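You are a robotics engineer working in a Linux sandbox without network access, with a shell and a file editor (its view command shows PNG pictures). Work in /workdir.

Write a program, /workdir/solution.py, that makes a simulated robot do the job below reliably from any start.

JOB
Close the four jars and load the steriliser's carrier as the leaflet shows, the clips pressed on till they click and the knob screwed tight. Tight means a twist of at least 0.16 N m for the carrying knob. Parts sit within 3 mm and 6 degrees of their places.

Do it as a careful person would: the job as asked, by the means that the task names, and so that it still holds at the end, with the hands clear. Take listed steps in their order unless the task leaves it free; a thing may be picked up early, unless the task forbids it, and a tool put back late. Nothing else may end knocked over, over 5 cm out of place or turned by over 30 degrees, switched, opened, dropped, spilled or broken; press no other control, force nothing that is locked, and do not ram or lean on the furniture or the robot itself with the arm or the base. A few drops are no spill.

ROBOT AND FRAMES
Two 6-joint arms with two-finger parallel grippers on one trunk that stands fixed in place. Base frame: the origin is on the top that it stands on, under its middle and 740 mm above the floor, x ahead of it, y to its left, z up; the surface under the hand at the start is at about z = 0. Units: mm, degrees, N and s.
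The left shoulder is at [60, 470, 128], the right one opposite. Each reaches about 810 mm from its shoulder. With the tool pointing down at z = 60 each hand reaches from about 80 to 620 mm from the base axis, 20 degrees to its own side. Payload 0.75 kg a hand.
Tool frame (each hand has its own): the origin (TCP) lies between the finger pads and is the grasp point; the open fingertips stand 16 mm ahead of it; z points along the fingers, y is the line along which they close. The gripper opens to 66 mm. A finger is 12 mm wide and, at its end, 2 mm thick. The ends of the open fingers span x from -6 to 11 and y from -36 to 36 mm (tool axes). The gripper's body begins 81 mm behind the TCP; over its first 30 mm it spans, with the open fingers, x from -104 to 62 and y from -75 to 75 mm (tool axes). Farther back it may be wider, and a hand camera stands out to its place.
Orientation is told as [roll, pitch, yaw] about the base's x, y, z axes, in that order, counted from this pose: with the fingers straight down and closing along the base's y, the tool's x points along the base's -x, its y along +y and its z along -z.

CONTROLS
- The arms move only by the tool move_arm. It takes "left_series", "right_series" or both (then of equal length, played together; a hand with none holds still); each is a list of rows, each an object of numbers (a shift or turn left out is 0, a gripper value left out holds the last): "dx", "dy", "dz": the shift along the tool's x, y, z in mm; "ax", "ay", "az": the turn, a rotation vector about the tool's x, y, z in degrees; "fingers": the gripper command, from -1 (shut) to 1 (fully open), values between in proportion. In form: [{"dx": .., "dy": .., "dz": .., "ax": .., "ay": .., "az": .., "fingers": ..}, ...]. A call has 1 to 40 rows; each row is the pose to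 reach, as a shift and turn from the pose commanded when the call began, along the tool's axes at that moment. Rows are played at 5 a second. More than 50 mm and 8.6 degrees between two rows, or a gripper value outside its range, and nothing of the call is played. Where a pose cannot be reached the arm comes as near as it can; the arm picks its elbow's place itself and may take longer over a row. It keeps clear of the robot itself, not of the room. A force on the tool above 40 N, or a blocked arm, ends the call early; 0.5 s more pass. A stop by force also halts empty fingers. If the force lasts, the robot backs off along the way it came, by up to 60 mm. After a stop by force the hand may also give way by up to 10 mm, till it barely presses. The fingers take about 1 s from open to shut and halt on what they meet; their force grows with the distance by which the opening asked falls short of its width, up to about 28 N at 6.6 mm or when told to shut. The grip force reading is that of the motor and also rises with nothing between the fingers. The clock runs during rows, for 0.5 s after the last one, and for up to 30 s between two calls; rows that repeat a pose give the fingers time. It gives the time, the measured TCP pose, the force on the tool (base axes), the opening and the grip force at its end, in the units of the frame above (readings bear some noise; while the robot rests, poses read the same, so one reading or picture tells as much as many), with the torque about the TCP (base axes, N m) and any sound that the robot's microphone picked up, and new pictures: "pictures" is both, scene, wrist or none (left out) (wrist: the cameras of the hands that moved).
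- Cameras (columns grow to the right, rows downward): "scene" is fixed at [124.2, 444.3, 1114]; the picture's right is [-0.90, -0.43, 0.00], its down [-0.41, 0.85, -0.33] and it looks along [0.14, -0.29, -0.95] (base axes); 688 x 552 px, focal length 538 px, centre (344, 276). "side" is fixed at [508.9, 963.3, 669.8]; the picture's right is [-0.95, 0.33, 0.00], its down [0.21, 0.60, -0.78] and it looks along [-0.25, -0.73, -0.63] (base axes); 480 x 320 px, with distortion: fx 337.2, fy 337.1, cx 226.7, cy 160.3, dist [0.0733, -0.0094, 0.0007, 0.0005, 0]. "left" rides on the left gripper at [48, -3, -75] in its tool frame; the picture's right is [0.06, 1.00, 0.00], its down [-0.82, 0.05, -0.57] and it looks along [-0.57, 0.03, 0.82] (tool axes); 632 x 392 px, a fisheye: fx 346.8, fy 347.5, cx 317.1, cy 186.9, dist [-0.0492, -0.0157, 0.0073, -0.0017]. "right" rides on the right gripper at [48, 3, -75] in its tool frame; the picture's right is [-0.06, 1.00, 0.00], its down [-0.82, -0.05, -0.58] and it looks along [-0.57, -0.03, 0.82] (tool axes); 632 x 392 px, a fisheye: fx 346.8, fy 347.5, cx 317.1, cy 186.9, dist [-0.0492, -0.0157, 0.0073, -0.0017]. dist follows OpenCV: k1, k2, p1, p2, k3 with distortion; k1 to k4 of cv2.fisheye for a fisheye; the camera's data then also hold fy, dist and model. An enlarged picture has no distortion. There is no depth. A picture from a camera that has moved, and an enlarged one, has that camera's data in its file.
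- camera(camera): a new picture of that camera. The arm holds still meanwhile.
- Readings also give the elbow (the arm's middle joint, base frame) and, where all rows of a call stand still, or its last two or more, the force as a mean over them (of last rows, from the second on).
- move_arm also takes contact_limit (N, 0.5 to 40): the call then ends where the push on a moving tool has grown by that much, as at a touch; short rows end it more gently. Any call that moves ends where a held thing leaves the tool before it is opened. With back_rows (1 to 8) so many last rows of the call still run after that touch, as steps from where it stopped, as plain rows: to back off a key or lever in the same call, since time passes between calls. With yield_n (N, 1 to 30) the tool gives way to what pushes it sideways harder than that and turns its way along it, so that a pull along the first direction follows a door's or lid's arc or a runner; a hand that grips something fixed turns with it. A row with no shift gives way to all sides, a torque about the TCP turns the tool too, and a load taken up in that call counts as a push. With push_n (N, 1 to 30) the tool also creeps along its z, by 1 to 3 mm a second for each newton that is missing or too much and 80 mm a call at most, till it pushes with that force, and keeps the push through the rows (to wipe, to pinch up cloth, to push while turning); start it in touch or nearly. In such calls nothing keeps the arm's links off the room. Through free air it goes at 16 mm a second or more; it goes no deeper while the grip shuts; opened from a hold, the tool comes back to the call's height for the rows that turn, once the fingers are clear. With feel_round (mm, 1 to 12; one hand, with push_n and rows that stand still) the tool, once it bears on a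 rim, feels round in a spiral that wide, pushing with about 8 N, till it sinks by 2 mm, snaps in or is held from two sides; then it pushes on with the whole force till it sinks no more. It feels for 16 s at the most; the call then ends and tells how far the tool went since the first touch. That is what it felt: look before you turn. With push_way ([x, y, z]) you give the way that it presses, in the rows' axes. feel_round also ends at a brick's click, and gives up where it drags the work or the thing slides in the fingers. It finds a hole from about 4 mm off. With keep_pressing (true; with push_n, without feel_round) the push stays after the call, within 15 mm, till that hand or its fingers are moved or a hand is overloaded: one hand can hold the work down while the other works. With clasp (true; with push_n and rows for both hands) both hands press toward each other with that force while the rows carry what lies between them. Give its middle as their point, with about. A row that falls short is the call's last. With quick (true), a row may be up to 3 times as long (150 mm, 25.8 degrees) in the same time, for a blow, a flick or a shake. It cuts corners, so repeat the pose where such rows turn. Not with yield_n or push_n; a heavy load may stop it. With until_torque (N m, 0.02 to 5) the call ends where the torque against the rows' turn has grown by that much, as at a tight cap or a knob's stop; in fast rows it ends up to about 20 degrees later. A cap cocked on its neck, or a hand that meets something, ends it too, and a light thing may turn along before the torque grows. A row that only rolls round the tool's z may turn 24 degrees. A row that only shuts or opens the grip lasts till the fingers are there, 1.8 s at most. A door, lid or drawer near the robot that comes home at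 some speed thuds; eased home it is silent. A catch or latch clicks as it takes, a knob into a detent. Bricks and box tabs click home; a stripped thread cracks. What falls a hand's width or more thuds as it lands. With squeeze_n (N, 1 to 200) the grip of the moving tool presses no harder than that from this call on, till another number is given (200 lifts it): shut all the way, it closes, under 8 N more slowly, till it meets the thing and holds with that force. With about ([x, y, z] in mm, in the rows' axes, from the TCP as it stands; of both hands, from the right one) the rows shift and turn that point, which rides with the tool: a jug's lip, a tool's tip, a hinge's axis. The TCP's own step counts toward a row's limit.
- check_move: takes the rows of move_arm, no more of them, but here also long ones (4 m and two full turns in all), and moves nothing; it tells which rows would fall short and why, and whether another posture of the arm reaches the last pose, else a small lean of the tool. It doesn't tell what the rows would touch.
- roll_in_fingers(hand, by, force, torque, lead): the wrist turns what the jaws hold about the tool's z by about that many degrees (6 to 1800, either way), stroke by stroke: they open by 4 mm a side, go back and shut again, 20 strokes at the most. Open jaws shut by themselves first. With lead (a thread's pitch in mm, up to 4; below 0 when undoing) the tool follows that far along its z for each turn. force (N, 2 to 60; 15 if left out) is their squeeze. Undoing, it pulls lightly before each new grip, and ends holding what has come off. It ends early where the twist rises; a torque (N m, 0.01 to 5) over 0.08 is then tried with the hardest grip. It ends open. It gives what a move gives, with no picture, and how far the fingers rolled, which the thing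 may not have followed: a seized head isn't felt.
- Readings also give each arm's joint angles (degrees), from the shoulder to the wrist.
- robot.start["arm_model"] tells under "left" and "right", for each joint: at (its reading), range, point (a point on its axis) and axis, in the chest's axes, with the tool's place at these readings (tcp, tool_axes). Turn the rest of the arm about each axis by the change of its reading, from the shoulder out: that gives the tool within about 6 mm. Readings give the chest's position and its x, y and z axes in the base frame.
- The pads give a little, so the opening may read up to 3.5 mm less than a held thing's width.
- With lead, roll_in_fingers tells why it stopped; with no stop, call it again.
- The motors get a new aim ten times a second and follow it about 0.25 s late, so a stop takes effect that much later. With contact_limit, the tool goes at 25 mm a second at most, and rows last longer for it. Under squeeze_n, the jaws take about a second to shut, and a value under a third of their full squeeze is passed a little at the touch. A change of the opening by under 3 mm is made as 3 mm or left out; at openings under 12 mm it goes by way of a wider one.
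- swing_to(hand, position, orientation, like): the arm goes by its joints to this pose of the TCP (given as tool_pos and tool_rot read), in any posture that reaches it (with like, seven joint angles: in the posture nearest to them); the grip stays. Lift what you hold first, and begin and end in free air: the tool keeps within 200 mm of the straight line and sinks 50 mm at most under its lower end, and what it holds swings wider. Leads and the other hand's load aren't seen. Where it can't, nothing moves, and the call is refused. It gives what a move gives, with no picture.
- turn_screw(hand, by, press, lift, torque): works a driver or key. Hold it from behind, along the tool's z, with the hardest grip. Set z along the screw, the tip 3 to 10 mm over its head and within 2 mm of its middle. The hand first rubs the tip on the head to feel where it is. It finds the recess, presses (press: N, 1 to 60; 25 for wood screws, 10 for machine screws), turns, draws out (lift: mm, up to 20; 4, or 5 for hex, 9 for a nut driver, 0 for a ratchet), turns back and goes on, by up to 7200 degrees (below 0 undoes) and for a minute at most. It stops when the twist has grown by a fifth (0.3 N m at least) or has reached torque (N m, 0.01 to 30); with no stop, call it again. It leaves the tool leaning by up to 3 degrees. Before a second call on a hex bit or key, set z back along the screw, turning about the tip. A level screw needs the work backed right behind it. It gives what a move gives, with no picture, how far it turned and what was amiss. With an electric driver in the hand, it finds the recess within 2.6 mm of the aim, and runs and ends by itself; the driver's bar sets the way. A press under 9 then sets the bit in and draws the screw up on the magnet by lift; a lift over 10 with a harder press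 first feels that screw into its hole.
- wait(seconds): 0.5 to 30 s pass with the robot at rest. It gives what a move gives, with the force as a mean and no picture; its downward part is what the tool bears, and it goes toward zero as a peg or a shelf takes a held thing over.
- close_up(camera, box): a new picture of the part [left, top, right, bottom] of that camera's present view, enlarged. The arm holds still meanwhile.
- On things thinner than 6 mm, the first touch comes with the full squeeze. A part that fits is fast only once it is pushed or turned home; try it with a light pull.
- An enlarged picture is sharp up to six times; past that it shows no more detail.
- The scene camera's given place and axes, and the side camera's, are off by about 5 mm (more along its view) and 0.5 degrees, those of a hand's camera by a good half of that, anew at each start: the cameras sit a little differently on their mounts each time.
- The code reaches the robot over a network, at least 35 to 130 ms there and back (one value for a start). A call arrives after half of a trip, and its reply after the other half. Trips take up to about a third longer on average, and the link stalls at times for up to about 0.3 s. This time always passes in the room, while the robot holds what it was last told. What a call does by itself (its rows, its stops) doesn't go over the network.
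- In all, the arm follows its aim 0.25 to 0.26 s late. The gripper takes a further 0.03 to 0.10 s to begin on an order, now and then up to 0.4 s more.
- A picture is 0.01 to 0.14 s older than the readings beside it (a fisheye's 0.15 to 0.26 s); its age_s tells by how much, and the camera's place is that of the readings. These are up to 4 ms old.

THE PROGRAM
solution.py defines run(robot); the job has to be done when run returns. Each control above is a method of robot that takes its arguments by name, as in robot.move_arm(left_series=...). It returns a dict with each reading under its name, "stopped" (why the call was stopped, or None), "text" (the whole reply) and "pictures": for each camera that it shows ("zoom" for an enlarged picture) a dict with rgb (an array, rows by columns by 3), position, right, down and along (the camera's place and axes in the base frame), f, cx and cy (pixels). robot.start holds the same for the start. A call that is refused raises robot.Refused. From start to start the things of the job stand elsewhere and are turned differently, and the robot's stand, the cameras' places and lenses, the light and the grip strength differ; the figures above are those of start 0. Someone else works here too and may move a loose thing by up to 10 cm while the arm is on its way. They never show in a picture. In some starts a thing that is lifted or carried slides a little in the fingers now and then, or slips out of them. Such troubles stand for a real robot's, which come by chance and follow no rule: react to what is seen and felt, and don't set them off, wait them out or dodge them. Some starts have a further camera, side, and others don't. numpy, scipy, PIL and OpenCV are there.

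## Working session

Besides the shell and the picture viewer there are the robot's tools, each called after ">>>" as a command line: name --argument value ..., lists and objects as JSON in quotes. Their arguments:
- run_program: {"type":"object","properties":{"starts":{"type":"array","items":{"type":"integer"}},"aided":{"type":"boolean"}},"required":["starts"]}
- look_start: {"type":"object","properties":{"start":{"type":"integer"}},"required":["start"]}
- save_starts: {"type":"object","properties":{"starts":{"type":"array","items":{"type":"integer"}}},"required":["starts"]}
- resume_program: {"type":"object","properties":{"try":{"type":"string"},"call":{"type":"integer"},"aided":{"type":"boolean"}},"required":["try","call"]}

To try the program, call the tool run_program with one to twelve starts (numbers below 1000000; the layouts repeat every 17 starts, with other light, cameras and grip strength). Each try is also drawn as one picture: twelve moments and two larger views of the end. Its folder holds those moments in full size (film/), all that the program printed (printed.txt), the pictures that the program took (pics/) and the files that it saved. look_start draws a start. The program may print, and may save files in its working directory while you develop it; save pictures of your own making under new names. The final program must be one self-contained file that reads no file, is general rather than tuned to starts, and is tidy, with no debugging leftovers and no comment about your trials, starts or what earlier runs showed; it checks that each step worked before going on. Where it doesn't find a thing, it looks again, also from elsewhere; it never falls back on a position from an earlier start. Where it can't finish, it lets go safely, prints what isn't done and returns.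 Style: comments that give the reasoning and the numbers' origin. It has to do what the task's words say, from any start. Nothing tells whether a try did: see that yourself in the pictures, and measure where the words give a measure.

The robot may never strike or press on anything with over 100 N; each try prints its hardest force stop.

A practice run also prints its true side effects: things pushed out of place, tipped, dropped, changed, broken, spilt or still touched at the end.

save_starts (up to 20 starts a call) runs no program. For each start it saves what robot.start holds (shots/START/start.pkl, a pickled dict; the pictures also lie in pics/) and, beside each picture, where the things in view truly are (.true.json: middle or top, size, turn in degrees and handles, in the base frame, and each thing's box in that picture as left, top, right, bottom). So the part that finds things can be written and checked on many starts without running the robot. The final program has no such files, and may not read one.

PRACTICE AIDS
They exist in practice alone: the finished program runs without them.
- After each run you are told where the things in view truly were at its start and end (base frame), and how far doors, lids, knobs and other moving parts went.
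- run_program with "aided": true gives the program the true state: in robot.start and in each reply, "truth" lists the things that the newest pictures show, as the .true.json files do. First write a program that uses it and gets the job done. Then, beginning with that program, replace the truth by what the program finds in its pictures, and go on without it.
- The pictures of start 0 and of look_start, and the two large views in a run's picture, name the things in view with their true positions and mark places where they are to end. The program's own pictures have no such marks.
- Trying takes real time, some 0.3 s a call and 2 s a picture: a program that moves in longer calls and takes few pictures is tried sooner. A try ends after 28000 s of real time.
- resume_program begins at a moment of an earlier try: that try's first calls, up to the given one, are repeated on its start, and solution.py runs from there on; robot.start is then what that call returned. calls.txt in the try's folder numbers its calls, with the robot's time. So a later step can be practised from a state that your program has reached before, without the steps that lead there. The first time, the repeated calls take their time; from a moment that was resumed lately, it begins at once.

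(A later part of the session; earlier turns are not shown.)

>>> run_program --starts '[354,355,356,357,358,359,360,361,362,363,364,365]' --aided true

```text
start 354: the program ran to its end; ended at 1717 s after 1051 calls; force stops 0; side effects: none; picture: runs/060_start354/film.png
truly, at the start (base frame, mm): jar carrier middle [327.0, -4.0, 74.0], turned -93.0 degrees; cherry jar middle [54.0, 149.0, 41.0], turned 1.0 degrees; rubber seal middle [240.0, -174.0, 18.0], turned 180.0 degrees; glass lid middle [433.0, 244.0, 9.0], turned -58.0 degrees; bean jar middle [344.0, 197.0, 41.0], turned -10.0 degrees; rubber seal middle [240.0, -258.0, 18.0], turned 180.0 degrees; glass lid middle [269.0, 406.0, 9.0], turned -175.0 degrees; mirabelle jar middle [467.0, 469.0, 41.0], turned -119.0 degrees; rubber seal middle [240.0, -342.0, 18.0], turned 180.0 degrees; glass lid middle [83.0, 331.0, 9.0], turned -11.0 degrees; damson jar middle [316.0, 320.0, 41.0], turned 19.0 degrees; rubber seal middle [240.0, -426.0, 18.0], turned 180.0 degrees; glass lid middle [255.0, 199.0, 9.0], turned -150.0 degrees; preserving thermometer middle [347.0, -281.0, 98.0], turned -86.0 degrees; spring clip middle [597.0, -32.0, 7.0], turned 7.0 degrees; spring clip middle [73.0, -163.0, 7.0], turned -157.0 degrees
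truly, at the end (base frame, mm): jar carrier middle [327.0, -4.0, 74.0], turned -93.0 degrees; cherry jar middle [376.0, 40.0, 53.0], turned -14.0 degrees; rubber seal middle [283.0, -47.0, 92.0], turned 42.0 degrees; glass lid middle [376.0, 39.0, 95.0], turned -136.0 degrees; bean jar middle [372.0, -53.0, 53.0], turned 173.0 degrees; rubber seal middle [377.0, -57.0, 92.0], turned -48.0 degrees; glass lid middle [279.0, -50.0, 95.0], turned -146.0 degrees; mirabelle jar middle [284.0, 44.0, 53.0], turned -180.0 degrees; rubber seal middle [287.0, 41.0, 92.0], turned -48.0 degrees; glass lid middle [373.0, -54.0, 95.0], turned -147.0 degrees; damson jar middle [279.0, -49.0, 53.0], turned -137.0 degrees; rubber seal middle [379.0, 43.0, 92.0], turned 42.0 degrees; glass lid middle [284.0, 45.0, 95.0], turned -152.0 degrees; preserving thermometer middle [416.0, -9.0, 104.0], turned -42.0 degrees; spring clip middle [376.0, 40.0, 99.0], turned -93.0 degrees; spring clip middle [284.0, 44.0, 99.0], turned 88.0 degrees
Trouble: the clip is not where it was
The jars are closed and the carrier is loaded.

start 355: the program ran to its end; ended at 1698 s after 1014 calls; force stops 0; side effects: none; picture: runs/060_start355/film.png
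truly, at the start (base frame, mm): jar carrier middle [420.0, -49.0, 74.0], turned -91.0 degrees; cherry jar middle [220.0, 66.0, 41.0], turned 126.0 degrees; rubber seal middle [201.0, -246.0, 18.0], turned -164.0 degrees; glass lid middle [313.0, 187.0, 9.0], turned -174.0 degrees; bean jar middle [223.0, -35.0, 41.0], turned 2.0 degrees; rubber seal middle [224.0, -327.0, 18.0], turned -164.0 degrees; glass lid middle [425.0, 517.0, 9.0], turned 27.0 degrees; mirabelle jar middle [216.0, 215.0, 41.0], turned 41.0 degrees; rubber seal middle [247.0, -408.0, 18.0], turned -164.0 degrees; glass lid middle [494.0, 225.0, 9.0], turned 12.0 degrees; damson jar middle [402.0, 307.0, 41.0], turned 91.0 degrees; rubber seal middle [270.0, -489.0, 18.0], turned -164.0 degrees; glass lid middle [244.0, 323.0, 9.0], turned -92.0 degrees; preserving thermometer middle [542.0, -304.0, 98.0], turned -96.0 degrees; spring clip middle [574.0, -104.0, 7.0], turned -111.0 degrees; spring clip middle [234.0, -112.0, 7.0], turned 175.0 degrees
truly, at the end (base frame, mm): jar carrier middle [420.0, -49.0, 74.0], turned -91.0 degrees; cherry jar middle [468.0, -4.0, 53.0], turned -119.0 degrees; rubber seal middle [378.0, -92.0, 92.0], turned 43.0 degrees; glass lid middle [467.0, -96.0, 95.0], turned -146.0 degrees; bean jar middle [467.0, -96.0, 53.0], turned 11.0 degrees; rubber seal middle [377.0, -5.0, 92.0], turned -45.0 degrees; glass lid middle [374.0, -96.0, 95.0], turned 133.0 degrees; mirabelle jar middle [374.0, -2.0, 53.0], turned 72.0 degrees; rubber seal middle [472.0, -1.0, 92.0], turned 45.0 degrees; glass lid middle [374.0, -3.0, 95.0], turned 12.0 degrees; damson jar middle [374.0, -96.0, 53.0], turned -147.0 degrees; rubber seal middle [472.0, -100.0, 92.0], turned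 -46.0 degrees; glass lid middle [468.0, -5.0, 95.0], turned 43.0 degrees; preserving thermometer middle [509.0, -50.0, 104.0], turned -52.0 degrees; spring clip middle [468.0, -4.0, 99.0], turned -91.0 degrees; spring clip middle [374.0, -2.0, 99.0], turned 90.0 degrees
Trouble: the left arm is held up
The jars are closed and the carrier is loaded.

start 356: the program ran to its end; ended at 1794 s after 1096 calls; force stops 0; side effects: none; picture: runs/060_start356/film.png
truly, at the start (base frame, mm): jar carrier middle [372.0, 24.0, 74.0], turned -74.0 degrees; cherry jar middle [461.0, 507.0, 41.0], turned -172.0 degrees; rubber seal middle [236.0, -193.0, 18.0], turned -178.0 degrees; glass lid middle [142.0, 43.0, 9.0], turned 118.0 degrees; bean jar middle [447.0, 224.0, 41.0], turned 40.0 degrees; rubber seal middle [238.0, -277.0, 18.0], turned -178.0 degrees; glass lid middle [299.0, 252.0, 9.0], turned 12.0 degrees; mirabelle jar middle [152.0, 335.0, 41.0], turned 40.0 degrees; rubber seal middle [240.0, -361.0, 18.0], turned -178.0 degrees; glass lid middle [127.0, 201.0, 9.0], turned -19.0 degrees; damson jar middle [454.0, 400.0, 41.0], turned 60.0 degrees; rubber seal middle [242.0, -445.0, 18.0], turned -178.0 degrees; glass lid middle [342.0, 365.0, 9.0], turned -32.0 degrees; preserving thermometer middle [576.0, -114.0, 98.0], turned -130.0 degrees; spring clip middle [23.0, -301.0, 7.0], turned -40.0 degrees; spring clip middle [551.0, -239.0, 7.0], turned 67.0 degrees
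truly, at the end (base frame, mm): jar carrier middle [371.0, 24.0, 74.0], turned -74.0 degrees; cherry jar middle [404.0, 81.0, 53.0], turned 133.0 degrees; rubber seal middle [343.0, -30.0, 92.0], turned 61.0 degrees; glass lid middle [340.0, -35.0, 95.0], turned 105.0 degrees; bean jar middle [429.0, -8.0, 53.0], turned -59.0 degrees; rubber seal middle [434.0, -10.0, 92.0], turned -30.0 degrees; glass lid middle [315.0, 56.0, 95.0], turned -1.0 degrees; mirabelle jar middle [315.0, 56.0, 53.0], turned 29.0 degrees; rubber seal middle [319.0, 54.0, 92.0], turned -31.0 degrees; glass lid middle [428.0, -8.0, 95.0], turned 115.0 degrees; damson jar middle [340.0, -35.0, 53.0], turned 137.0 degrees; rubber seal middle [407.0, 85.0, 92.0], turned 61.0 degrees; glass lid middle [404.0, 80.0, 95.0], turned -107.0 degrees; preserving thermometer middle [457.0, 48.0, 104.0], turned -133.0 degrees; spring clip middle [315.0, 56.0, 99.0], turned 106.0 degrees; spring clip middle [340.0, -35.0, 99.0], turned 106.0 degrees
Trouble: the cherry jar is not where it was
The jars are closed and the carrier is loaded.

start 357: the program ran to its end; ended at 2012 s after 1264 calls; force stops 1, the hardest at 40 N; side effects: none; picture: runs/060_start357/film.png
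truly, at the start (base frame, mm): jar carrier middle [374.0, 45.0, 74.0], turned -92.0 degrees; cherry jar middle [193.0, 301.0, 41.0], turned -99.0 degrees; rubber seal middle [223.0, -137.0, 18.0], turned 178.0 degrees; glass lid middle [552.0, 182.0, 9.0], turned 3.0 degrees; bean jar middle [488.0, 333.0, 41.0], turned 152.0 degrees; rubber seal middle [220.0, -221.0, 18.0], turned 178.0 degrees; glass lid middle [178.0, 41.0, 9.0], turned 155.0 degrees; mirabelle jar middle [474.0, 588.0, 41.0], turned 169.0 degrees; rubber seal middle [217.0, -305.0, 18.0], turned 178.0 degrees; glass lid middle [425.0, 451.0, 9.0], turned 24.0 degrees; damson jar middle [554.0, 74.0, 41.0], turned 128.0 degrees; rubber seal middle [214.0, -389.0, 18.0], turned 178.0 degrees; glass lid middle [209.0, 419.0, 9.0], turned 134.0 degrees; preserving thermometer middle [573.0, -156.0, 98.0], turned -92.0 degrees; spring clip middle [649.0, -237.0, 7.0], turned 86.0 degrees; spring clip middle [551.0, -19.0, 7.0], turned -44.0 degrees
truly, at the end (base frame, mm): jar carrier middle [374.0, 46.0, 74.0], turned -92.0 degrees; cherry jar middle [421.0, 90.0, 53.0], turned -37.0 degrees; rubber seal middle [425.0, 93.0, 92.0], turned 43.0 degrees; glass lid middle [327.0, 1.0, 95.0], turned -71.0 degrees; bean jar middle [419.0, -4.0, 53.0], turned -38.0 degrees; rubber seal middle [332.0, 90.0, 92.0], turned -48.0 degrees; glass lid middle [419.0, -4.0, 95.0], turned 107.0 degrees; mirabelle jar middle [329.0, 93.0, 53.0], turned 106.0 degrees; rubber seal middle [422.0, -8.0, 92.0], turned -46.0 degrees; glass lid middle [328.0, 93.0, 95.0], turned -27.0 degrees; damson jar middle [327.0, 1.0, 53.0], turned 166.0 degrees; rubber seal middle [331.0, 4.0, 92.0], turned 40.0 degrees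; glass lid middle [422.0, 90.0, 95.0], turned 162.0 degrees; preserving thermometer middle [462.0, 42.0, 104.0], turned -96.0 degrees; spring clip middle [421.0, 90.0, 99.0], turned -91.0 degrees; spring clip middle [329.0, 93.0, 99.0], turned -92.0 degrees
Trouble: the left arm was stopped: stopped in row 7 (left hand): the held thing left the tool; the commanded pose is now the measured one
Trouble: the lid is not where it was
Trouble: the clip sits askew
The jars are closed and the carrier is loaded.

start 358: the program ran to its end; ended at 1600 s after 1011 calls; force stops 0; side effects: none; picture: runs/060_start358/film.png
truly, at the start (base frame, mm): jar carrier middle [189.0, 20.0, 74.0], turned 168.0 degrees; cherry jar middle [491.0, 249.0, 41.0], turned 135.0 degrees; rubber seal middle [246.0, -193.0, 18.0], turned 180.0 degrees; glass lid middle [432.0, 152.0, 9.0], turned 85.0 degrees; bean jar middle [441.0, 21.0, 41.0], turned -140.0 degrees; rubber seal middle [246.0, -277.0, 18.0], turned 180.0 degrees; glass lid middle [45.0, 261.0, 9.0], turned -31.0 degrees; mirabelle jar middle [262.0, 522.0, 41.0], turned -23.0 degrees; rubber seal middle [245.0, -361.0, 18.0], turned 180.0 degrees; glass lid middle [184.0, 273.0, 9.0], turned 97.0 degrees; damson jar middle [480.0, 412.0, 41.0], turned 40.0 degrees; rubber seal middle [245.0, -445.0, 18.0], turned 180.0 degrees; glass lid middle [347.0, 314.0, 9.0], turned -41.0 degrees; preserving thermometer middle [568.0, -118.0, 98.0], turned -87.0 degrees; spring clip middle [77.0, -177.0, 7.0], turned -4.0 degrees; spring clip middle [454.0, -484.0, 7.0], turned 175.0 degrees
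truly, at the end (base frame, mm): jar carrier middle [189.0, 20.0, 74.0], turned 168.0 degrees; cherry jar middle [225.0, -35.0, 53.0], turned 93.0 degrees; rubber seal middle [228.0, -39.0, 92.0], turned -57.0 degrees; glass lid middle [225.0, -36.0, 95.0], turned 61.0 degrees; bean jar middle [133.0, -16.0, 53.0], turned -100.0 degrees; rubber seal middle [157.0, 71.0, 92.0], turned -57.0 degrees; glass lid middle [154.0, 75.0, 95.0], turned -10.0 degrees; mirabelle jar middle [244.0, 56.0, 53.0], turned -156.0 degrees; rubber seal middle [239.0, 53.0, 92.0], turned -147.0 degrees; glass lid middle [245.0, 56.0, 95.0], turned 144.0 degrees; damson jar middle [153.0, 75.0, 53.0], turned -33.0 degrees; rubber seal middle [129.0, -20.0, 92.0], turned -148.0 degrees; glass lid middle [133.0, -16.0, 95.0], turned -114.0 degrees; preserving thermometer middle [171.0, -66.0, 104.0], turned 78.0 degrees; spring clip middle [225.0, -35.0, 99.0], turned -11.0 degrees; spring clip middle [153.0, 75.0, 99.0], turned 168.0 degrees
The jars are closed and the carrier is loaded.

start 359: the program ran to its end; ended at 1555 s after 981 calls; force stops 0; side effects: none; picture: runs/060_start359/film.png
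truly, at the start (base frame, mm): jar carrier middle [395.0, -51.0, 74.0], turned -89.0 degrees; cherry jar middle [403.0, 212.0, 41.0], turned -27.0 degrees; rubber seal middle [283.0, -239.0, 18.0], turned -180.0 degrees; glass lid middle [330.0, 116.0, 9.0], turned 75.0 degrees; bean jar middle [203.0, -9.0, 41.0], turned 116.0 degrees; rubber seal middle [284.0, -323.0, 18.0], turned -180.0 degrees; glass lid middle [172.0, 246.0, 9.0], turned -145.0 degrees; mirabelle jar middle [399.0, 389.0, 41.0], turned -34.0 degrees; rubber seal middle [285.0, -407.0, 18.0], turned -180.0 degrees; glass lid middle [527.0, 275.0, 9.0], turned -50.0 degrees; damson jar middle [267.0, 240.0, 41.0], turned 66.0 degrees; rubber seal middle [285.0, -491.0, 18.0], turned -180.0 degrees; glass lid middle [208.0, 424.0, 9.0], turned 13.0 degrees; preserving thermometer middle [509.0, -225.0, 98.0], turned -105.0 degrees; spring clip middle [581.0, -41.0, 7.0], turned -123.0 degrees; spring clip middle [387.0, -320.0, 7.0], turned 153.0 degrees
truly, at the end (base frame, mm): jar carrier middle [395.0, -51.0, 74.0], turned -89.0 degrees; cherry jar middle [440.0, -2.0, 53.0], turned 4.0 degrees; rubber seal middle [355.0, -96.0, 92.0], turned 46.0 degrees; glass lid middle [444.0, -96.0, 95.0], turned 89.0 degrees; bean jar middle [444.0, -97.0, 53.0], turned 147.0 degrees; rubber seal middle [448.0, -100.0, 92.0], turned -42.0 degrees; glass lid middle [440.0, -3.0, 95.0], turned 97.0 degrees; mirabelle jar middle [348.0, -6.0, 53.0], turned -35.0 degrees; rubber seal middle [351.0, -10.0, 92.0], turned -45.0 degrees; glass lid middle [348.0, -7.0, 95.0], turned -122.0 degrees; damson jar middle [351.0, -99.0, 53.0], turned -108.0 degrees; rubber seal middle [443.0, 1.0, 92.0],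 turned 47.0 degrees; glass lid middle [351.0, -99.0, 95.0], turned 179.0 degrees; preserving thermometer middle [483.0, -49.0, 104.0], turned -121.0 degrees; spring clip middle [444.0, -97.0, 99.0], turned -89.0 degrees; spring clip middle [440.0, -2.0, 99.0], turned -88.0 degrees
The jars are closed and the carrier is loaded.

start 360: the program ran to its end; ended at 3600 s after 1850 calls; force stops 0; side effects: none; picture: runs/060_start360/film.png
truly, at the start (base frame, mm): jar carrier middle [347.0, 91.0, 74.0], turned -88.0 degrees; cherry jar middle [232.0, 567.0, 41.0], turned 160.0 degrees; rubber seal middle [232.0, -103.0, 18.0], turned 170.0 degrees; glass lid middle [458.0, 374.0, 9.0], turned -13.0 degrees; bean jar middle [138.0, 280.0, 41.0], turned 84.0 degrees; rubber seal middle [218.0, -186.0, 18.0], turned 170.0 degrees; glass lid middle [432.0, 288.0, 9.0], turned -95.0 degrees; mirabelle jar middle [365.0, 589.0, 41.0], turned 24.0 degrees; rubber seal middle [203.0, -269.0, 18.0], turned 170.0 degrees; glass lid middle [309.0, 258.0, 9.0], turned 96.0 degrees; damson jar middle [409.0, 491.0, 41.0], turned 161.0 degrees; rubber seal middle [189.0, -352.0, 18.0], turned 170.0 degrees; glass lid middle [239.0, 391.0, 9.0], turned -2.0 degrees; preserving thermometer middle [491.0, -96.0, 98.0], turned -92.0 degrees; spring clip middle [192.0, 0.0, 7.0], turned -108.0 degrees; spring clip middle [618.0, 1.0, 7.0], turned -87.0 degrees
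truly, at the end (base frame, mm): jar carrier middle [394.0, 64.0, 74.0], turned -89.0 degrees; cherry jar middle [440.0, 111.0, 53.0], turned 167.0 degrees; rubber seal middle [445.0, 114.0, 92.0], turned 46.0 degrees; glass lid middle [348.0, 15.0, 95.0], turned 64.0 degrees; bean jar middle [442.0, 18.0, 53.0], turned -32.0 degrees; rubber seal middle [352.0, 19.0, 92.0], turned 46.0 degrees; glass lid middle [441.0, 110.0, 95.0], turned 108.0 degrees; mirabelle jar middle [347.0, 108.0, 53.0], turned -48.0 degrees; rubber seal middle [445.0, 15.0, 92.0], turned -33.0 degrees; glass lid middle [441.0, 19.0, 95.0], turned 15.0 degrees; damson jar middle [348.0, 15.0, 53.0], turned 55.0 degrees; rubber seal middle [351.0, 104.0, 92.0], turned -43.0 degrees; glass lid middle [347.0, 107.0, 95.0], turned -73.0 degrees; preserving thermometer middle [491.0, -96.0, 98.0], turned -103.0 degrees; spring clip middle [348.0, 15.0, 99.0], turned 91.0 degrees; spring clip middle [618.0, 1.0, 7.0], turned -87.0 degrees
Trouble: the mirabelle jar is not where it was
Trouble: the damson jar is not where it was
Trouble: the bean jar is not where it was
Trouble: the seal is not where it was
Trouble: the seal is not where it was
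Trouble: the seal is not where it was
Trouble: the seal is not where it was
Trouble: the lid is not where it was
Trouble: the lid is not where it was
Trouble: the lid is not where it was
Trouble: the left arm was stopped: stopped in row 5 (left hand): the held thing left the tool; the commanded pose is now the measured one
Trouble: the lid is not where it was
Trouble: the left arm was stopped: stopped in row 7 (left hand): the held thing left the tool; the commanded pose is now the measured one
Trouble: the lid is not where it was
Trouble: the left arm was stopped: stopped in row 5 (left hand): the held thing left the tool; the commanded pose is now the measured one
Trouble: the lid is not where it was
Trouble: the lid is not where it was
Trouble: the lid is not where it was
Trouble: the clip is not where it was
Trouble: the clip is not where it was
Trouble: the clip sits askew
Trouble: the clip cannot be brought to its place from where it seems to be
Trouble: the clip is not where it was
Trouble: the clip hangs askew
Trouble: the clip is not where it was
Trouble: the right arm is held up
Trouble: the clip is not where it was
Trouble: the right arm was stopped: a row was out of reach
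Trouble: the right arm was stopped: a row was out of reach
Trouble: the clip is not where it was
Trouble: the clip is not where it was
^^^^^
  File "solution.py", line 421, in picture
    self.take(self.robot.wait(seconds=0.5))     # the picture is up to 0.26 s old
              ~~~~~~~~~~~~~~~^^^^^^^^^^^^^
  File "solution.py", line 2886, in g
    if r.get('t',0)>3600 or _tm.process_time()>1400: raise RuntimeError('dev cap')
                                                     ^^^^^^^^^^^^^^^^^^^^^^^^^^^^^
RuntimeError: dev cap

start 361: the program ran to its end; ended at 1833 s after 1093 calls; force stops 0; side effects: none; picture: runs/060_start361/film.png
truly, at the start (base frame, mm): jar carrier middle [372.0, 97.0, 74.0], turned -96.0 degrees; cherry jar middle [141.0, 320.0, 41.0], turned -96.0 degrees; rubber seal middle [301.0, -118.0, 18.0], turned -179.0 degrees; glass lid middle [186.0, 31.0, 9.0], turned -58.0 degrees; bean jar middle [453.0, 310.0, 41.0], turned -170.0 degrees; rubber seal middle [302.0, -202.0, 18.0], turned -179.0 degrees; glass lid middle [326.0, 317.0, 9.0], turned -81.0 degrees; mirabelle jar middle [471.0, 407.0, 41.0], turned 145.0 degrees; rubber seal middle [303.0, -286.0, 18.0], turned -179.0 degrees; glass lid middle [222.0, 476.0, 9.0], turned -133.0 degrees; damson jar middle [642.0, -10.0, 41.0], turned -17.0 degrees; rubber seal middle [304.0, -370.0, 18.0], turned -179.0 degrees; glass lid middle [350.0, 433.0, 9.0], turned -136.0 degrees; preserving thermometer middle [610.0, -116.0, 98.0], turned -108.0 degrees; spring clip middle [203.0, -296.0, 7.0], turned 111.0 degrees; spring clip middle [493.0, -152.0, 7.0], turned 17.0 degrees
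truly, at the end (base frame, mm): jar carrier middle [372.0, 97.0, 74.0], turned -96.0 degrees; cherry jar middle [423.0, 138.0, 53.0], turned -27.0 degrees; rubber seal middle [427.0, 141.0, 92.0], turned 39.0 degrees; glass lid middle [321.0, 54.0, 95.0], turned -78.0 degrees; bean jar middle [413.0, 47.0, 53.0], turned 126.0 degrees; rubber seal middle [333.0, 145.0, 92.0], turned -52.0 degrees; glass lid middle [331.0, 149.0, 95.0], turned -104.0 degrees; mirabelle jar middle [331.0, 148.0, 53.0], turned 100.0 degrees; rubber seal middle [416.0, 44.0, 92.0], turned -51.0 degrees; glass lid middle [413.0, 47.0, 95.0], turned 147.0 degrees; damson jar middle [321.0, 55.0, 53.0], turned -172.0 degrees; rubber seal middle [325.0, 58.0, 92.0], turned 38.0 degrees; glass lid middle [423.0, 138.0, 95.0], turned -140.0 degrees; preserving thermometer middle [460.0, 88.0, 104.0], turned -72.0 degrees; spring clip middle [423.0, 138.0, 99.0], turned -96.0 degrees; spring clip middle [413.0, 47.0, 99.0], turned -96.0 degrees
Trouble: the clip is not where it was
The jars are closed and the carrier is loaded.

start 362: the program ran to its end; ended at 1840 s after 1169 calls; force stops 0; side effects: none; picture: runs/060_start362/film.png
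truly, at the start (base frame, mm): jar carrier middle [368.0, 65.0, 74.0], turned -84.0 degrees; cherry jar middle [150.0, 674.0, 25.0], turned 165.0 degrees; rubber seal middle [280.0, -137.0, 18.0], turned 179.0 degrees; glass lid middle [620.0, 37.0, 9.0], turned 156.0 degrees; bean jar middle [351.0, 425.0, 41.0], turned -17.0 degrees; rubber seal middle [279.0, -221.0, 18.0], turned 179.0 degrees; glass lid middle [319.0, 269.0, 9.0], turned 84.0 degrees; mirabelle jar middle [422.0, 273.0, 41.0], turned -107.0 degrees; rubber seal middle [278.0, -305.0, 18.0], turned 179.0 degrees; glass lid middle [462.0, 365.0, 9.0], turned 61.0 degrees; damson jar middle [222.0, 353.0, 41.0], turned -132.0 degrees; rubber seal middle [276.0, -389.0, 18.0], turned 179.0 degrees; glass lid middle [461.0, 597.0, 9.0], turned -166.0 degrees; preserving thermometer middle [548.0, -176.0, 98.0], turned -104.0 degrees; spring clip middle [605.0, -65.0, 7.0], turned 58.0 degrees; spring clip middle [412.0, -146.0, 7.0], turned -123.0 degrees
truly, at the end (base frame, mm): jar carrier middle [368.0, 65.0, 74.0], turned -84.0 degrees; cherry jar middle [410.0, 116.0, 53.0], turned 29.0 degrees; rubber seal middle [319.0, 104.0, 92.0], turned -39.0 degrees; glass lid middle [419.0, 24.0, 95.0], turned 71.0 degrees; bean jar middle [419.0, 24.0, 53.0], turned -145.0 degrees; rubber seal middle [331.0, 17.0, 92.0], turned 51.0 degrees; glass lid middle [327.0, 12.0, 95.0], turned 32.0 degrees; mirabelle jar middle [316.0, 107.0, 53.0], turned -140.0 degrees; rubber seal middle [413.0, 120.0, 92.0], turned 51.0 degrees; glass lid middle [315.0, 106.0, 95.0], turned 24.0 degrees; damson jar middle [327.0, 13.0, 53.0], turned 163.0 degrees; rubber seal middle [423.0, 21.0, 92.0], turned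 -39.0 degrees; glass lid middle [410.0, 116.0, 95.0], turned 180.0 degrees; preserving thermometer middle [456.0, 75.0, 104.0], turned 6.0 degrees; spring clip middle [316.0, 107.0, 99.0], turned 96.0 degrees; spring clip middle [419.0, 24.0, 99.0], turned -84.0 degrees
Trouble: the seal is not where it was
The jars are closed and the carrier is loaded.

start 363: the program ran to its end; ended at 1644 s after 1033 calls; force stops 0; side effects: none; picture: runs/060_start363/film.png
truly, at the start (base frame, mm): jar carrier middle [345.0, 53.0, 74.0], turned -91.0 degrees; cherry jar middle [299.0, 354.0, 41.0], turned -152.0 degrees; rubber seal middle [213.0, -152.0, 18.0], turned 179.0 degrees; glass lid middle [371.0, 255.0, 9.0], turned -108.0 degrees; bean jar middle [549.0, 52.0, 41.0], turned -37.0 degrees; rubber seal middle [211.0, -235.0, 18.0], turned 179.0 degrees; glass lid middle [56.0, 232.0, 9.0], turned 67.0 degrees; mirabelle jar middle [440.0, 543.0, 41.0], turned 118.0 degrees; rubber seal middle [209.0, -319.0, 18.0], turned 179.0 degrees; glass lid middle [397.0, 444.0, 9.0], turned 46.0 degrees; damson jar middle [174.0, 166.0, 41.0], turned 165.0 degrees; rubber seal middle [207.0, -403.0, 18.0], turned 179.0 degrees; glass lid middle [302.0, 503.0, 9.0], turned -166.0 degrees; preserving thermometer middle [591.0, -75.0, 98.0], turned -104.0 degrees; spring clip middle [165.0, -36.0, 7.0], turned 128.0 degrees; spring clip middle [378.0, -176.0, 7.0], turned 5.0 degrees
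truly, at the end (base frame, mm): jar carrier middle [344.0, 53.0, 74.0], turned -91.0 degrees; cherry jar middle [392.0, 98.0, 53.0], turned -124.0 degrees; rubber seal middle [396.0, 101.0, 92.0], turned 43.0 degrees; glass lid middle [392.0, 97.0, 95.0], turned -80.0 degrees; bean jar middle [391.0, 6.0, 53.0], turned 50.0 degrees; rubber seal middle [301.0, 97.0, 92.0], turned -46.0 degrees; glass lid middle [391.0, 6.0, 95.0], turned -11.0 degrees; mirabelle jar middle [298.0, 101.0, 53.0], turned 54.0 degrees; rubber seal middle [395.0, 3.0, 92.0], turned -46.0 degrees; glass lid middle [297.0, 5.0, 95.0], turned -45.0 degrees; damson jar middle [297.0, 6.0, 53.0], turned 121.0 degrees; rubber seal middle [300.0, 10.0, 92.0], turned 45.0 degrees; glass lid middle [298.0, 101.0, 95.0], turned 131.0 degrees; preserving thermometer middle [433.0, 52.0, 104.0], turned -76.0 degrees; spring clip middle [392.0, 98.0, 99.0], turned -91.0 degrees; spring clip middle [297.0, 6.0, 99.0], turned 89.0 degrees
Trouble: the bean jar is not where it was
The jars are closed and the carrier is loaded.

start 364: the program ran to its end; ended at 1652 s after 1035 calls; force stops 0; side effects: none; picture: runs/060_start364/film.png
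truly, at the start (base frame, mm): jar carrier middle [410.0, 13.0, 74.0], turned -92.0 degrees; cherry jar middle [451.0, 220.0, 41.0], turned -63.0 degrees; rubber seal middle [272.0, -196.0, 18.0], turned 180.0 degrees; glass lid middle [345.0, 290.0, 9.0], turned -140.0 degrees; bean jar middle [441.0, 322.0, 41.0], turned -76.0 degrees; rubber seal middle [272.0, -280.0, 18.0], turned 180.0 degrees; glass lid middle [187.0, 123.0, 9.0], turned -138.0 degrees; mirabelle jar middle [465.0, 499.0, 41.0], turned -134.0 degrees; rubber seal middle [271.0, -364.0, 18.0], turned 180.0 degrees; glass lid middle [207.0, 214.0, 9.0], turned 3.0 degrees; damson jar middle [594.0, 17.0, 41.0], turned 108.0 degrees; rubber seal middle [271.0, -448.0, 18.0], turned 180.0 degrees; glass lid middle [340.0, 182.0, 9.0], turned 79.0 degrees; preserving thermometer middle [618.0, -137.0, 98.0], turned -91.0 degrees; spring clip middle [698.0, -325.0, 7.0], turned -66.0 degrees; spring clip middle [179.0, 20.0, 7.0], turned -126.0 degrees
truly, at the end (base frame, mm): jar carrier middle [409.0, 13.0, 74.0], turned -92.0 degrees; cherry jar middle [456.0, 59.0, 53.0], turned -94.0 degrees; rubber seal middle [367.0, -29.0, 92.0], turned 44.0 degrees; glass lid middle [456.0, 59.0, 95.0], turned -21.0 degrees; bean jar middle [455.0, -34.0, 53.0], turned 85.0 degrees; rubber seal middle [369.0, 59.0, 92.0], turned -48.0 degrees; glass lid middle [456.0, -34.0, 95.0], turned -138.0 degrees; mirabelle jar middle [365.0, 62.0, 53.0], turned 165.0 degrees; rubber seal middle [460.0, 63.0, 92.0], turned 43.0 degrees; glass lid middle [363.0, -32.0, 95.0], turned 136.0 degrees; damson jar middle [362.0, -32.0, 53.0], turned 153.0 degrees; rubber seal middle [459.0, -38.0, 92.0], turned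 -47.0 degrees; glass lid middle [366.0, 63.0, 95.0], turned 77.0 degrees; preserving thermometer middle [497.0, 11.0, 104.0], turned -75.0 degrees; spring clip middle [362.0, -32.0, 99.0], turned 88.0 degrees; spring clip middle [456.0, 59.0, 99.0], turned -92.0 degrees
Trouble: the clip is not where it was
Trouble: the clip sits askew
The jars are closed and the carrier is loaded.

start 365: the program ran to its end; ended at 1711 s after 1076 calls; force stops 0; side effects: none; picture: runs/060_start365/film.png
truly, at the start (base frame, mm): jar carrier middle [383.0, 57.0, 74.0], turned -91.0 degrees; cherry jar middle [469.0, 519.0, 41.0], turned -87.0 degrees; rubber seal middle [276.0, -128.0, 18.0], turned -175.0 degrees; glass lid middle [412.0, 399.0, 9.0], turned -86.0 degrees; bean jar middle [423.0, 282.0, 41.0], turned 55.0 degrees; rubber seal middle [284.0, -211.0, 18.0], turned -175.0 degrees; glass lid middle [518.0, 291.0, 9.0], turned 82.0 degrees; mirabelle jar middle [449.0, 602.0, 41.0], turned 95.0 degrees; rubber seal middle [292.0, -295.0, 18.0], turned -175.0 degrees; glass lid middle [200.0, 119.0, 9.0], turned 47.0 degrees; damson jar middle [206.0, 286.0, 41.0], turned -2.0 degrees; rubber seal middle [300.0, -379.0, 18.0], turned -175.0 degrees; glass lid middle [317.0, 529.0, 9.0], turned 64.0 degrees; preserving thermometer middle [554.0, -121.0, 98.0], turned -90.0 degrees; spring clip middle [433.0, -124.0, 7.0], turned 35.0 degrees; spring clip middle [154.0, -23.0, 7.0], turned -81.0 degrees
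truly, at the end (base frame, mm): jar carrier middle [382.0, 57.0, 74.0], turned -91.0 degrees; cherry jar middle [429.0, 103.0, 53.0], turned -89.0 degrees; rubber seal middle [341.0, 100.0, 92.0], turned -47.0 degrees; glass lid middle [334.0, 9.0, 95.0], turned -165.0 degrees; bean jar middle [429.0, 9.0, 53.0], turned -46.0 degrees; rubber seal middle [338.0, 13.0, 92.0], turned 46.0 degrees; glass lid middle [429.0, 103.0, 95.0], turned 96.0 degrees; mirabelle jar middle [337.0, 103.0, 53.0], turned 1.0 degrees; rubber seal middle [433.0, 5.0, 92.0], turned -45.0 degrees; glass lid middle [337.0, 103.0, 95.0], turned 63.0 degrees; damson jar middle [335.0, 10.0, 53.0], turned -54.0 degrees; rubber seal middle [433.0, 107.0, 92.0], turned 44.0 degrees; glass lid middle [430.0, 9.0, 95.0], turned -101.0 degrees; preserving thermometer middle [470.0, 56.0, 104.0], turned -1.0 degrees; spring clip middle [335.0, 10.0, 99.0], turned 89.0 degrees; spring clip middle [337.0, 103.0, 99.0], turned 89.0 degrees
Trouble: the seal hangs askew
The jars are closed and the carrier is loaded.
```

```bash
cd /workdir; grep -E "TROUBLE|scene carrier|^\[[0-9]+\] cal|carrier now|missing|EXAMINE|measure|PLACED|LET GO|^\[[0-9]+\] (carrier|.* jar|seal|lid|clip|knob|thermometer|leaflet|rack) \[" runs/060_start360/out.txt | cut -c1-150 | sed -n 1,120p
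```

```text
[22] scene carrier [366.05  97.35   7.25   0.81  -0.42 -87.94] 0.9082746047267268
[22]   found cherry jar ['[250. 574.  39.] 0.45/0.71']
[22]   found bean jar ['[158. 287.  39.] 0.70/0.64']
[22]   found mirabelle jar ['[384. 596.  39.] 0.78/0.65']
[22]   found damson jar ['[428. 497.  39.] 0.46/0.75']
[22] missing ['cherry jar']
[52] cal left 0.42 0.75
[52] cal left 0.84 0.99
[52] cal miss [0.27]
[52] cal left 0.8 0.99
[52] cal miss [0.5  0.79]
[52] cal left 0.83 0.98
[52] cal miss [0.88 0.68 0.62]
[52] cal left 0.82 0.97
[52] cal miss [1.01 0.51 1.3  0.9 ]
[52] cal left 0.83 0.94
[52] cal miss [1.01 0.53 1.28 0.84 0.62]
[52] cal left 0.82 0.97
[52] cal miss [1.3  1.02 1.24 0.96 0.72 0.63]
[52] cal left 0.85 0.97
[52] cal miss [1.27 0.97 1.27 0.94 0.82 0.74 0.49]
[52] cal left 0.83 0.95
[52] cal miss [1.28 1.   1.27 0.91 0.8  0.75 0.5  0.41]
[52] cal left 0.79 0.75
[52] cal left 0.84 0.99
[52] cal left 0.8 0.99
[52] cal left 0.83 0.98
[52] cal left 0.82 0.97
[52] cal left 0.83 0.94
[52] cal left 0.82 0.97
[52] cal left 0.85 0.97
[52] cal left 0.83 0.95
[52] cal miss [1.45 1.4  0.75 1.13 0.88 0.85 0.77 0.86 0.45]
[85] cal right 0.88 0.83
[85] cal miss [0.25]
[85] cal right 0.85 0.89
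[85] cal miss [0.27 0.31]
[85] cal right 0.87 0.83
[85] cal miss [0.38 0.61 0.62]
[85] cal right 0.85 0.88
[85] cal miss [0.51 0.95 0.87 1.16]
[85] cal right 0.87 0.89
[85] cal miss [0.58 1.14 0.53 1.18 1.12]
[85] cal right 0.89 0.97
[85] cal miss [0.77 1.18 0.71 1.29 1.71 1.31]
[85] cal right 0.89 0.98
[85] cal miss [0.86 1.29 0.75 1.23 1.87 1.   0.87]
[85] cal right 0.84 0.92
[85] cal miss [1.17 1.66 0.89 1.21 0.98 1.45 1.07 2.14]
[85] cal right 0.84 0.97
[85] cal miss [1.25 1.56 0.71 1.34 1.35 1.22 0.9  2.99 1.61]
[85] cal right 0.88 0.83
[85] cal right 0.85 0.89
[85] cal right 0.87 0.83
[85] cal right 0.85 0.88
[85] cal right 0.87 0.89
[85] cal right 0.89 0.97
[85] cal right 0.89 0.98
[85] cal right 0.84 0.92
[85] cal right 0.84 0.97
[85] cal miss [1.25 1.57 0.71 1.35 1.35 1.22 0.9  2.99 1.6 ]
[93]   found cherry jar ['[202. 597.  39.] 0.69/0.48']
[93] carrier [366.05  97.35   0.     0.     0.   -87.94]
[93] leaflet [561.54 422.4    0.     0.03   0.01  -1.41]
[93] seal [256.42 -98.37  16.     0.17  -0.13 170.19]
[93] seal [ 242.19 -181.22   16.      0.13   -0.14  170.1 ]
[93] seal [ 213.77 -347.     16.      0.12   -0.22  170.15]
[93] seal [ 227.97 -264.1    16.      0.19   -0.14  170.14]
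[93] rack [ 235.29 -223.01    0.      0.15   -0.16  170.29]
[93] bean jar [158.19 286.96   0.     0.31  -0.08  -4.54]
[93] mirabelle jar [383.99 595.82   0.    -0.12   0.1    0.78]
[93] damson jar [428.4  497.38   0.    -0.    -0.17  -1.1 ]
[93] lid [327.66 264.75   0.     0.01  -0.     0.01]
[93] lid [476.9  380.97   0.    -0.02   0.02  -0.16]
[93] lid [451.05 294.84   0.    -0.01   0.02   0.58]
[93] lid [257.15 397.38   0.     0.    -0.03  -0.37]
[93] knob [ 433.9  -113.16    0.     -0.01   -0.02   -4.48]
[93] thermometer [510.08 -89.62   6.     0.05   0.05   2.29]
[93] clip [631.17   6.79   7.    70.89 -66.79 -66.8 ]
[93] clip [205.45   7.78   7.    59.98 -82.18 -82.19]
[93] clip [689.36 -98.01   7.    69.3   69.16  69.21]
[93] clip [ 385.79 -215.88    7.     18.55  117.65  117.61]
[93] cherry jar [201.9  597.02  -0.     0.04  -0.12   2.23]
[97] measure mirabelle jar moved [ -6.2  -13.09  -2.08  -0.1    0.38   0.11] score 0.13 seen 1.00
[99] measure mirabelle jar moved [ 20.11 -31.89   1.72  -0.22  -0.22  -0.29] score 0.16 seen 0.79
[99] TROUBLE the mirabelle jar is not where it was ['  File "solution.py", line 2184, in look_at', '           ~~~~~~~~~~~~^^^^^^^^^^^^^^^^^^^^^^^^^^^
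[102]   found mirabelle jar ['[330. 622.  39.] 0.84/0.79']
[108] EXAMINE mirabelle jar [329.84 622.46  38.5 ] {0} [] score 0.47 [329.87 624.33  -0.07   0.36   2.     3.39] 2.0302080459417438
[108]    truth mirabelle jar [365.0, 589.0, 41.0] 24.0 0 [0.0, 81.0]
[108] EXAMINE mirabelle jar [329.84 622.46  38.5 ] {0} [14, 30] score 0.54 [330.39 623.49   0.42   0.01   1.29  -0.4 ] 1.288527301059696
[108]    truth mirabelle jar [365.0, 589.0, 41.0] 24.0 0 [0.0, 81.0]
[112] measure mirabelle jar moved [ 0.35 -0.69  0.77 -0.07 -0.86  0.03] score 0.82 seen 1.00
[117] measure mirabelle jar moved [ 0.41 -0.19 -0.04  0.04 -0.15 -0.01] score 0.83 seen 1.00
[123] in hand mirabelle jar [-0.59 -0.38 -0.    0.26 -0.34  0.6 ] score 0.89 seen 0.77 open 56.2 slide [ 0.04  0.07 -1.45  0.26 -0.35  0.6 ]
[126] measure carrier moved [-0.11 -0.11 -0.29 -0.    0.06 -0.05] score 0.83 seen 0.82
[129] in hand mirabelle jar [-0.12 -0.02  0.02  0.07 -0.08  0.01] score 0.83 seen 0.76 open 56.2 slide [ 0.02  0.14 -1.41  0.32 -0.43  0.61]
[142] measure mirabelle jar moved [ 0.   -0.18 -0.45 -0.11  0.22 -0.27] score 0.82 seen 1.00
[142] LET GO mirabelle jar [-0.12  0.46  0.47] -0.46988491985046466 0.0252083892421364
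[142]    truth mirabelle jar [346.0, 109.0, 53.0] -48.0 0 [12.0, 93.0]
[142] PLACED mirabelle jar [-0.12  0.46  0.47] -0.46988491985046466 0.0252083892421364 t 270.4
[142]    truth mirabelle jar [346.0, 109.0, 53.0] -48.0 0 [12.0, 93.0]
[146] measure damson jar moved [-13.51  -0.33  -1.66   0.5    0.64  -1.09] score 0.19 seen 1.00
[148] measure damson jar moved [-3.2  28.57 -2.07 -0.16  0.82 -0.11] score 0.17 seen 0.87
[148] TROUBLE the damson jar is not where it was ['  File "solution.py", line 2184, in look_at', '           ~~~~~~~~~~~~^^^^^^^^^^^^^^^^^^^^^^^^^^^^^
[151]   found damson jar ['[377. 524.  39.] 0.70/0.58']
[157] EXAMINE damson jar [377.44 523.69  38.51] {0} [] score 0.50 [377.56 525.43   0.38   0.22  -0.44   2.01] 0.48961636468824443
[157]    truth damson jar [409.0, 491.0, 41.0] 161.0 0 [0.0, 81.0]
[157] EXAMINE damson jar [377.44 523.69  38.51] {0} [14, 30] score 0.52 [377.62 525.41   0.35   0.18  -0.51   4.87] 0.5411955040462348
[157]    truth damson jar [409.0, 491.0, 41.0] 161.0 0 [0.0, 81.0]
[161] measure cherry jar moved [-3.89  2.57  0.85  0.22  0.36 -0.01] score 0.83 seen 1.00
[166] measure cherry jar moved [ 0.17 -0.01  0.16 -0.11 -0.19 -0.02] score 0.87 seen 1.00
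[172] in hand cherry jar [-0.87 -3.39 -1.28  1.35 -0.54  4.76] score 0.79 seen 0.75 open 54.2 slide [-0.34 -0.63 -2.94  1.36 -0.81  4.76]
[176] measure carrier moved [ 0.12  0.07 -0.04 -0.07  0.02 -0.11] score 0.80 seen 0.53
[179] in hand cherry jar [ 0.23 -0.48 -0.09  0.36  0.21  0.15] score 0.81 seen 0.74 open 54.2 slide [-0.36 -0.64 -3.05  1.73 -0.61  4.9 ]
[190] measure cherry jar moved [-0.69 -0.23  0.21  0.02  0.16 -0.9 ] score 0.86 seen 1.00
[190] LET GO cherry jar [-0.06  0.12  0.74] -0.7914816150782684 0.06405658860908096
[190]    truth cherry jar [440.0, 111.0, 53.0] 167.0 0 [12.0, 93.0]
[190] PLACED cherry jar [-0.06  0.12  0.74] -0.7914816150782684 0.06405658860908096 t 340.9
[190]    truth cherry jar [440.0, 111.0, 53.0] 167.0 0 [12.0, 93.0]
[194] measure damson jar moved [-0.41 -0.31  0.69  0.04  0.31 -1.18] score 0.82 seen 1.00
```

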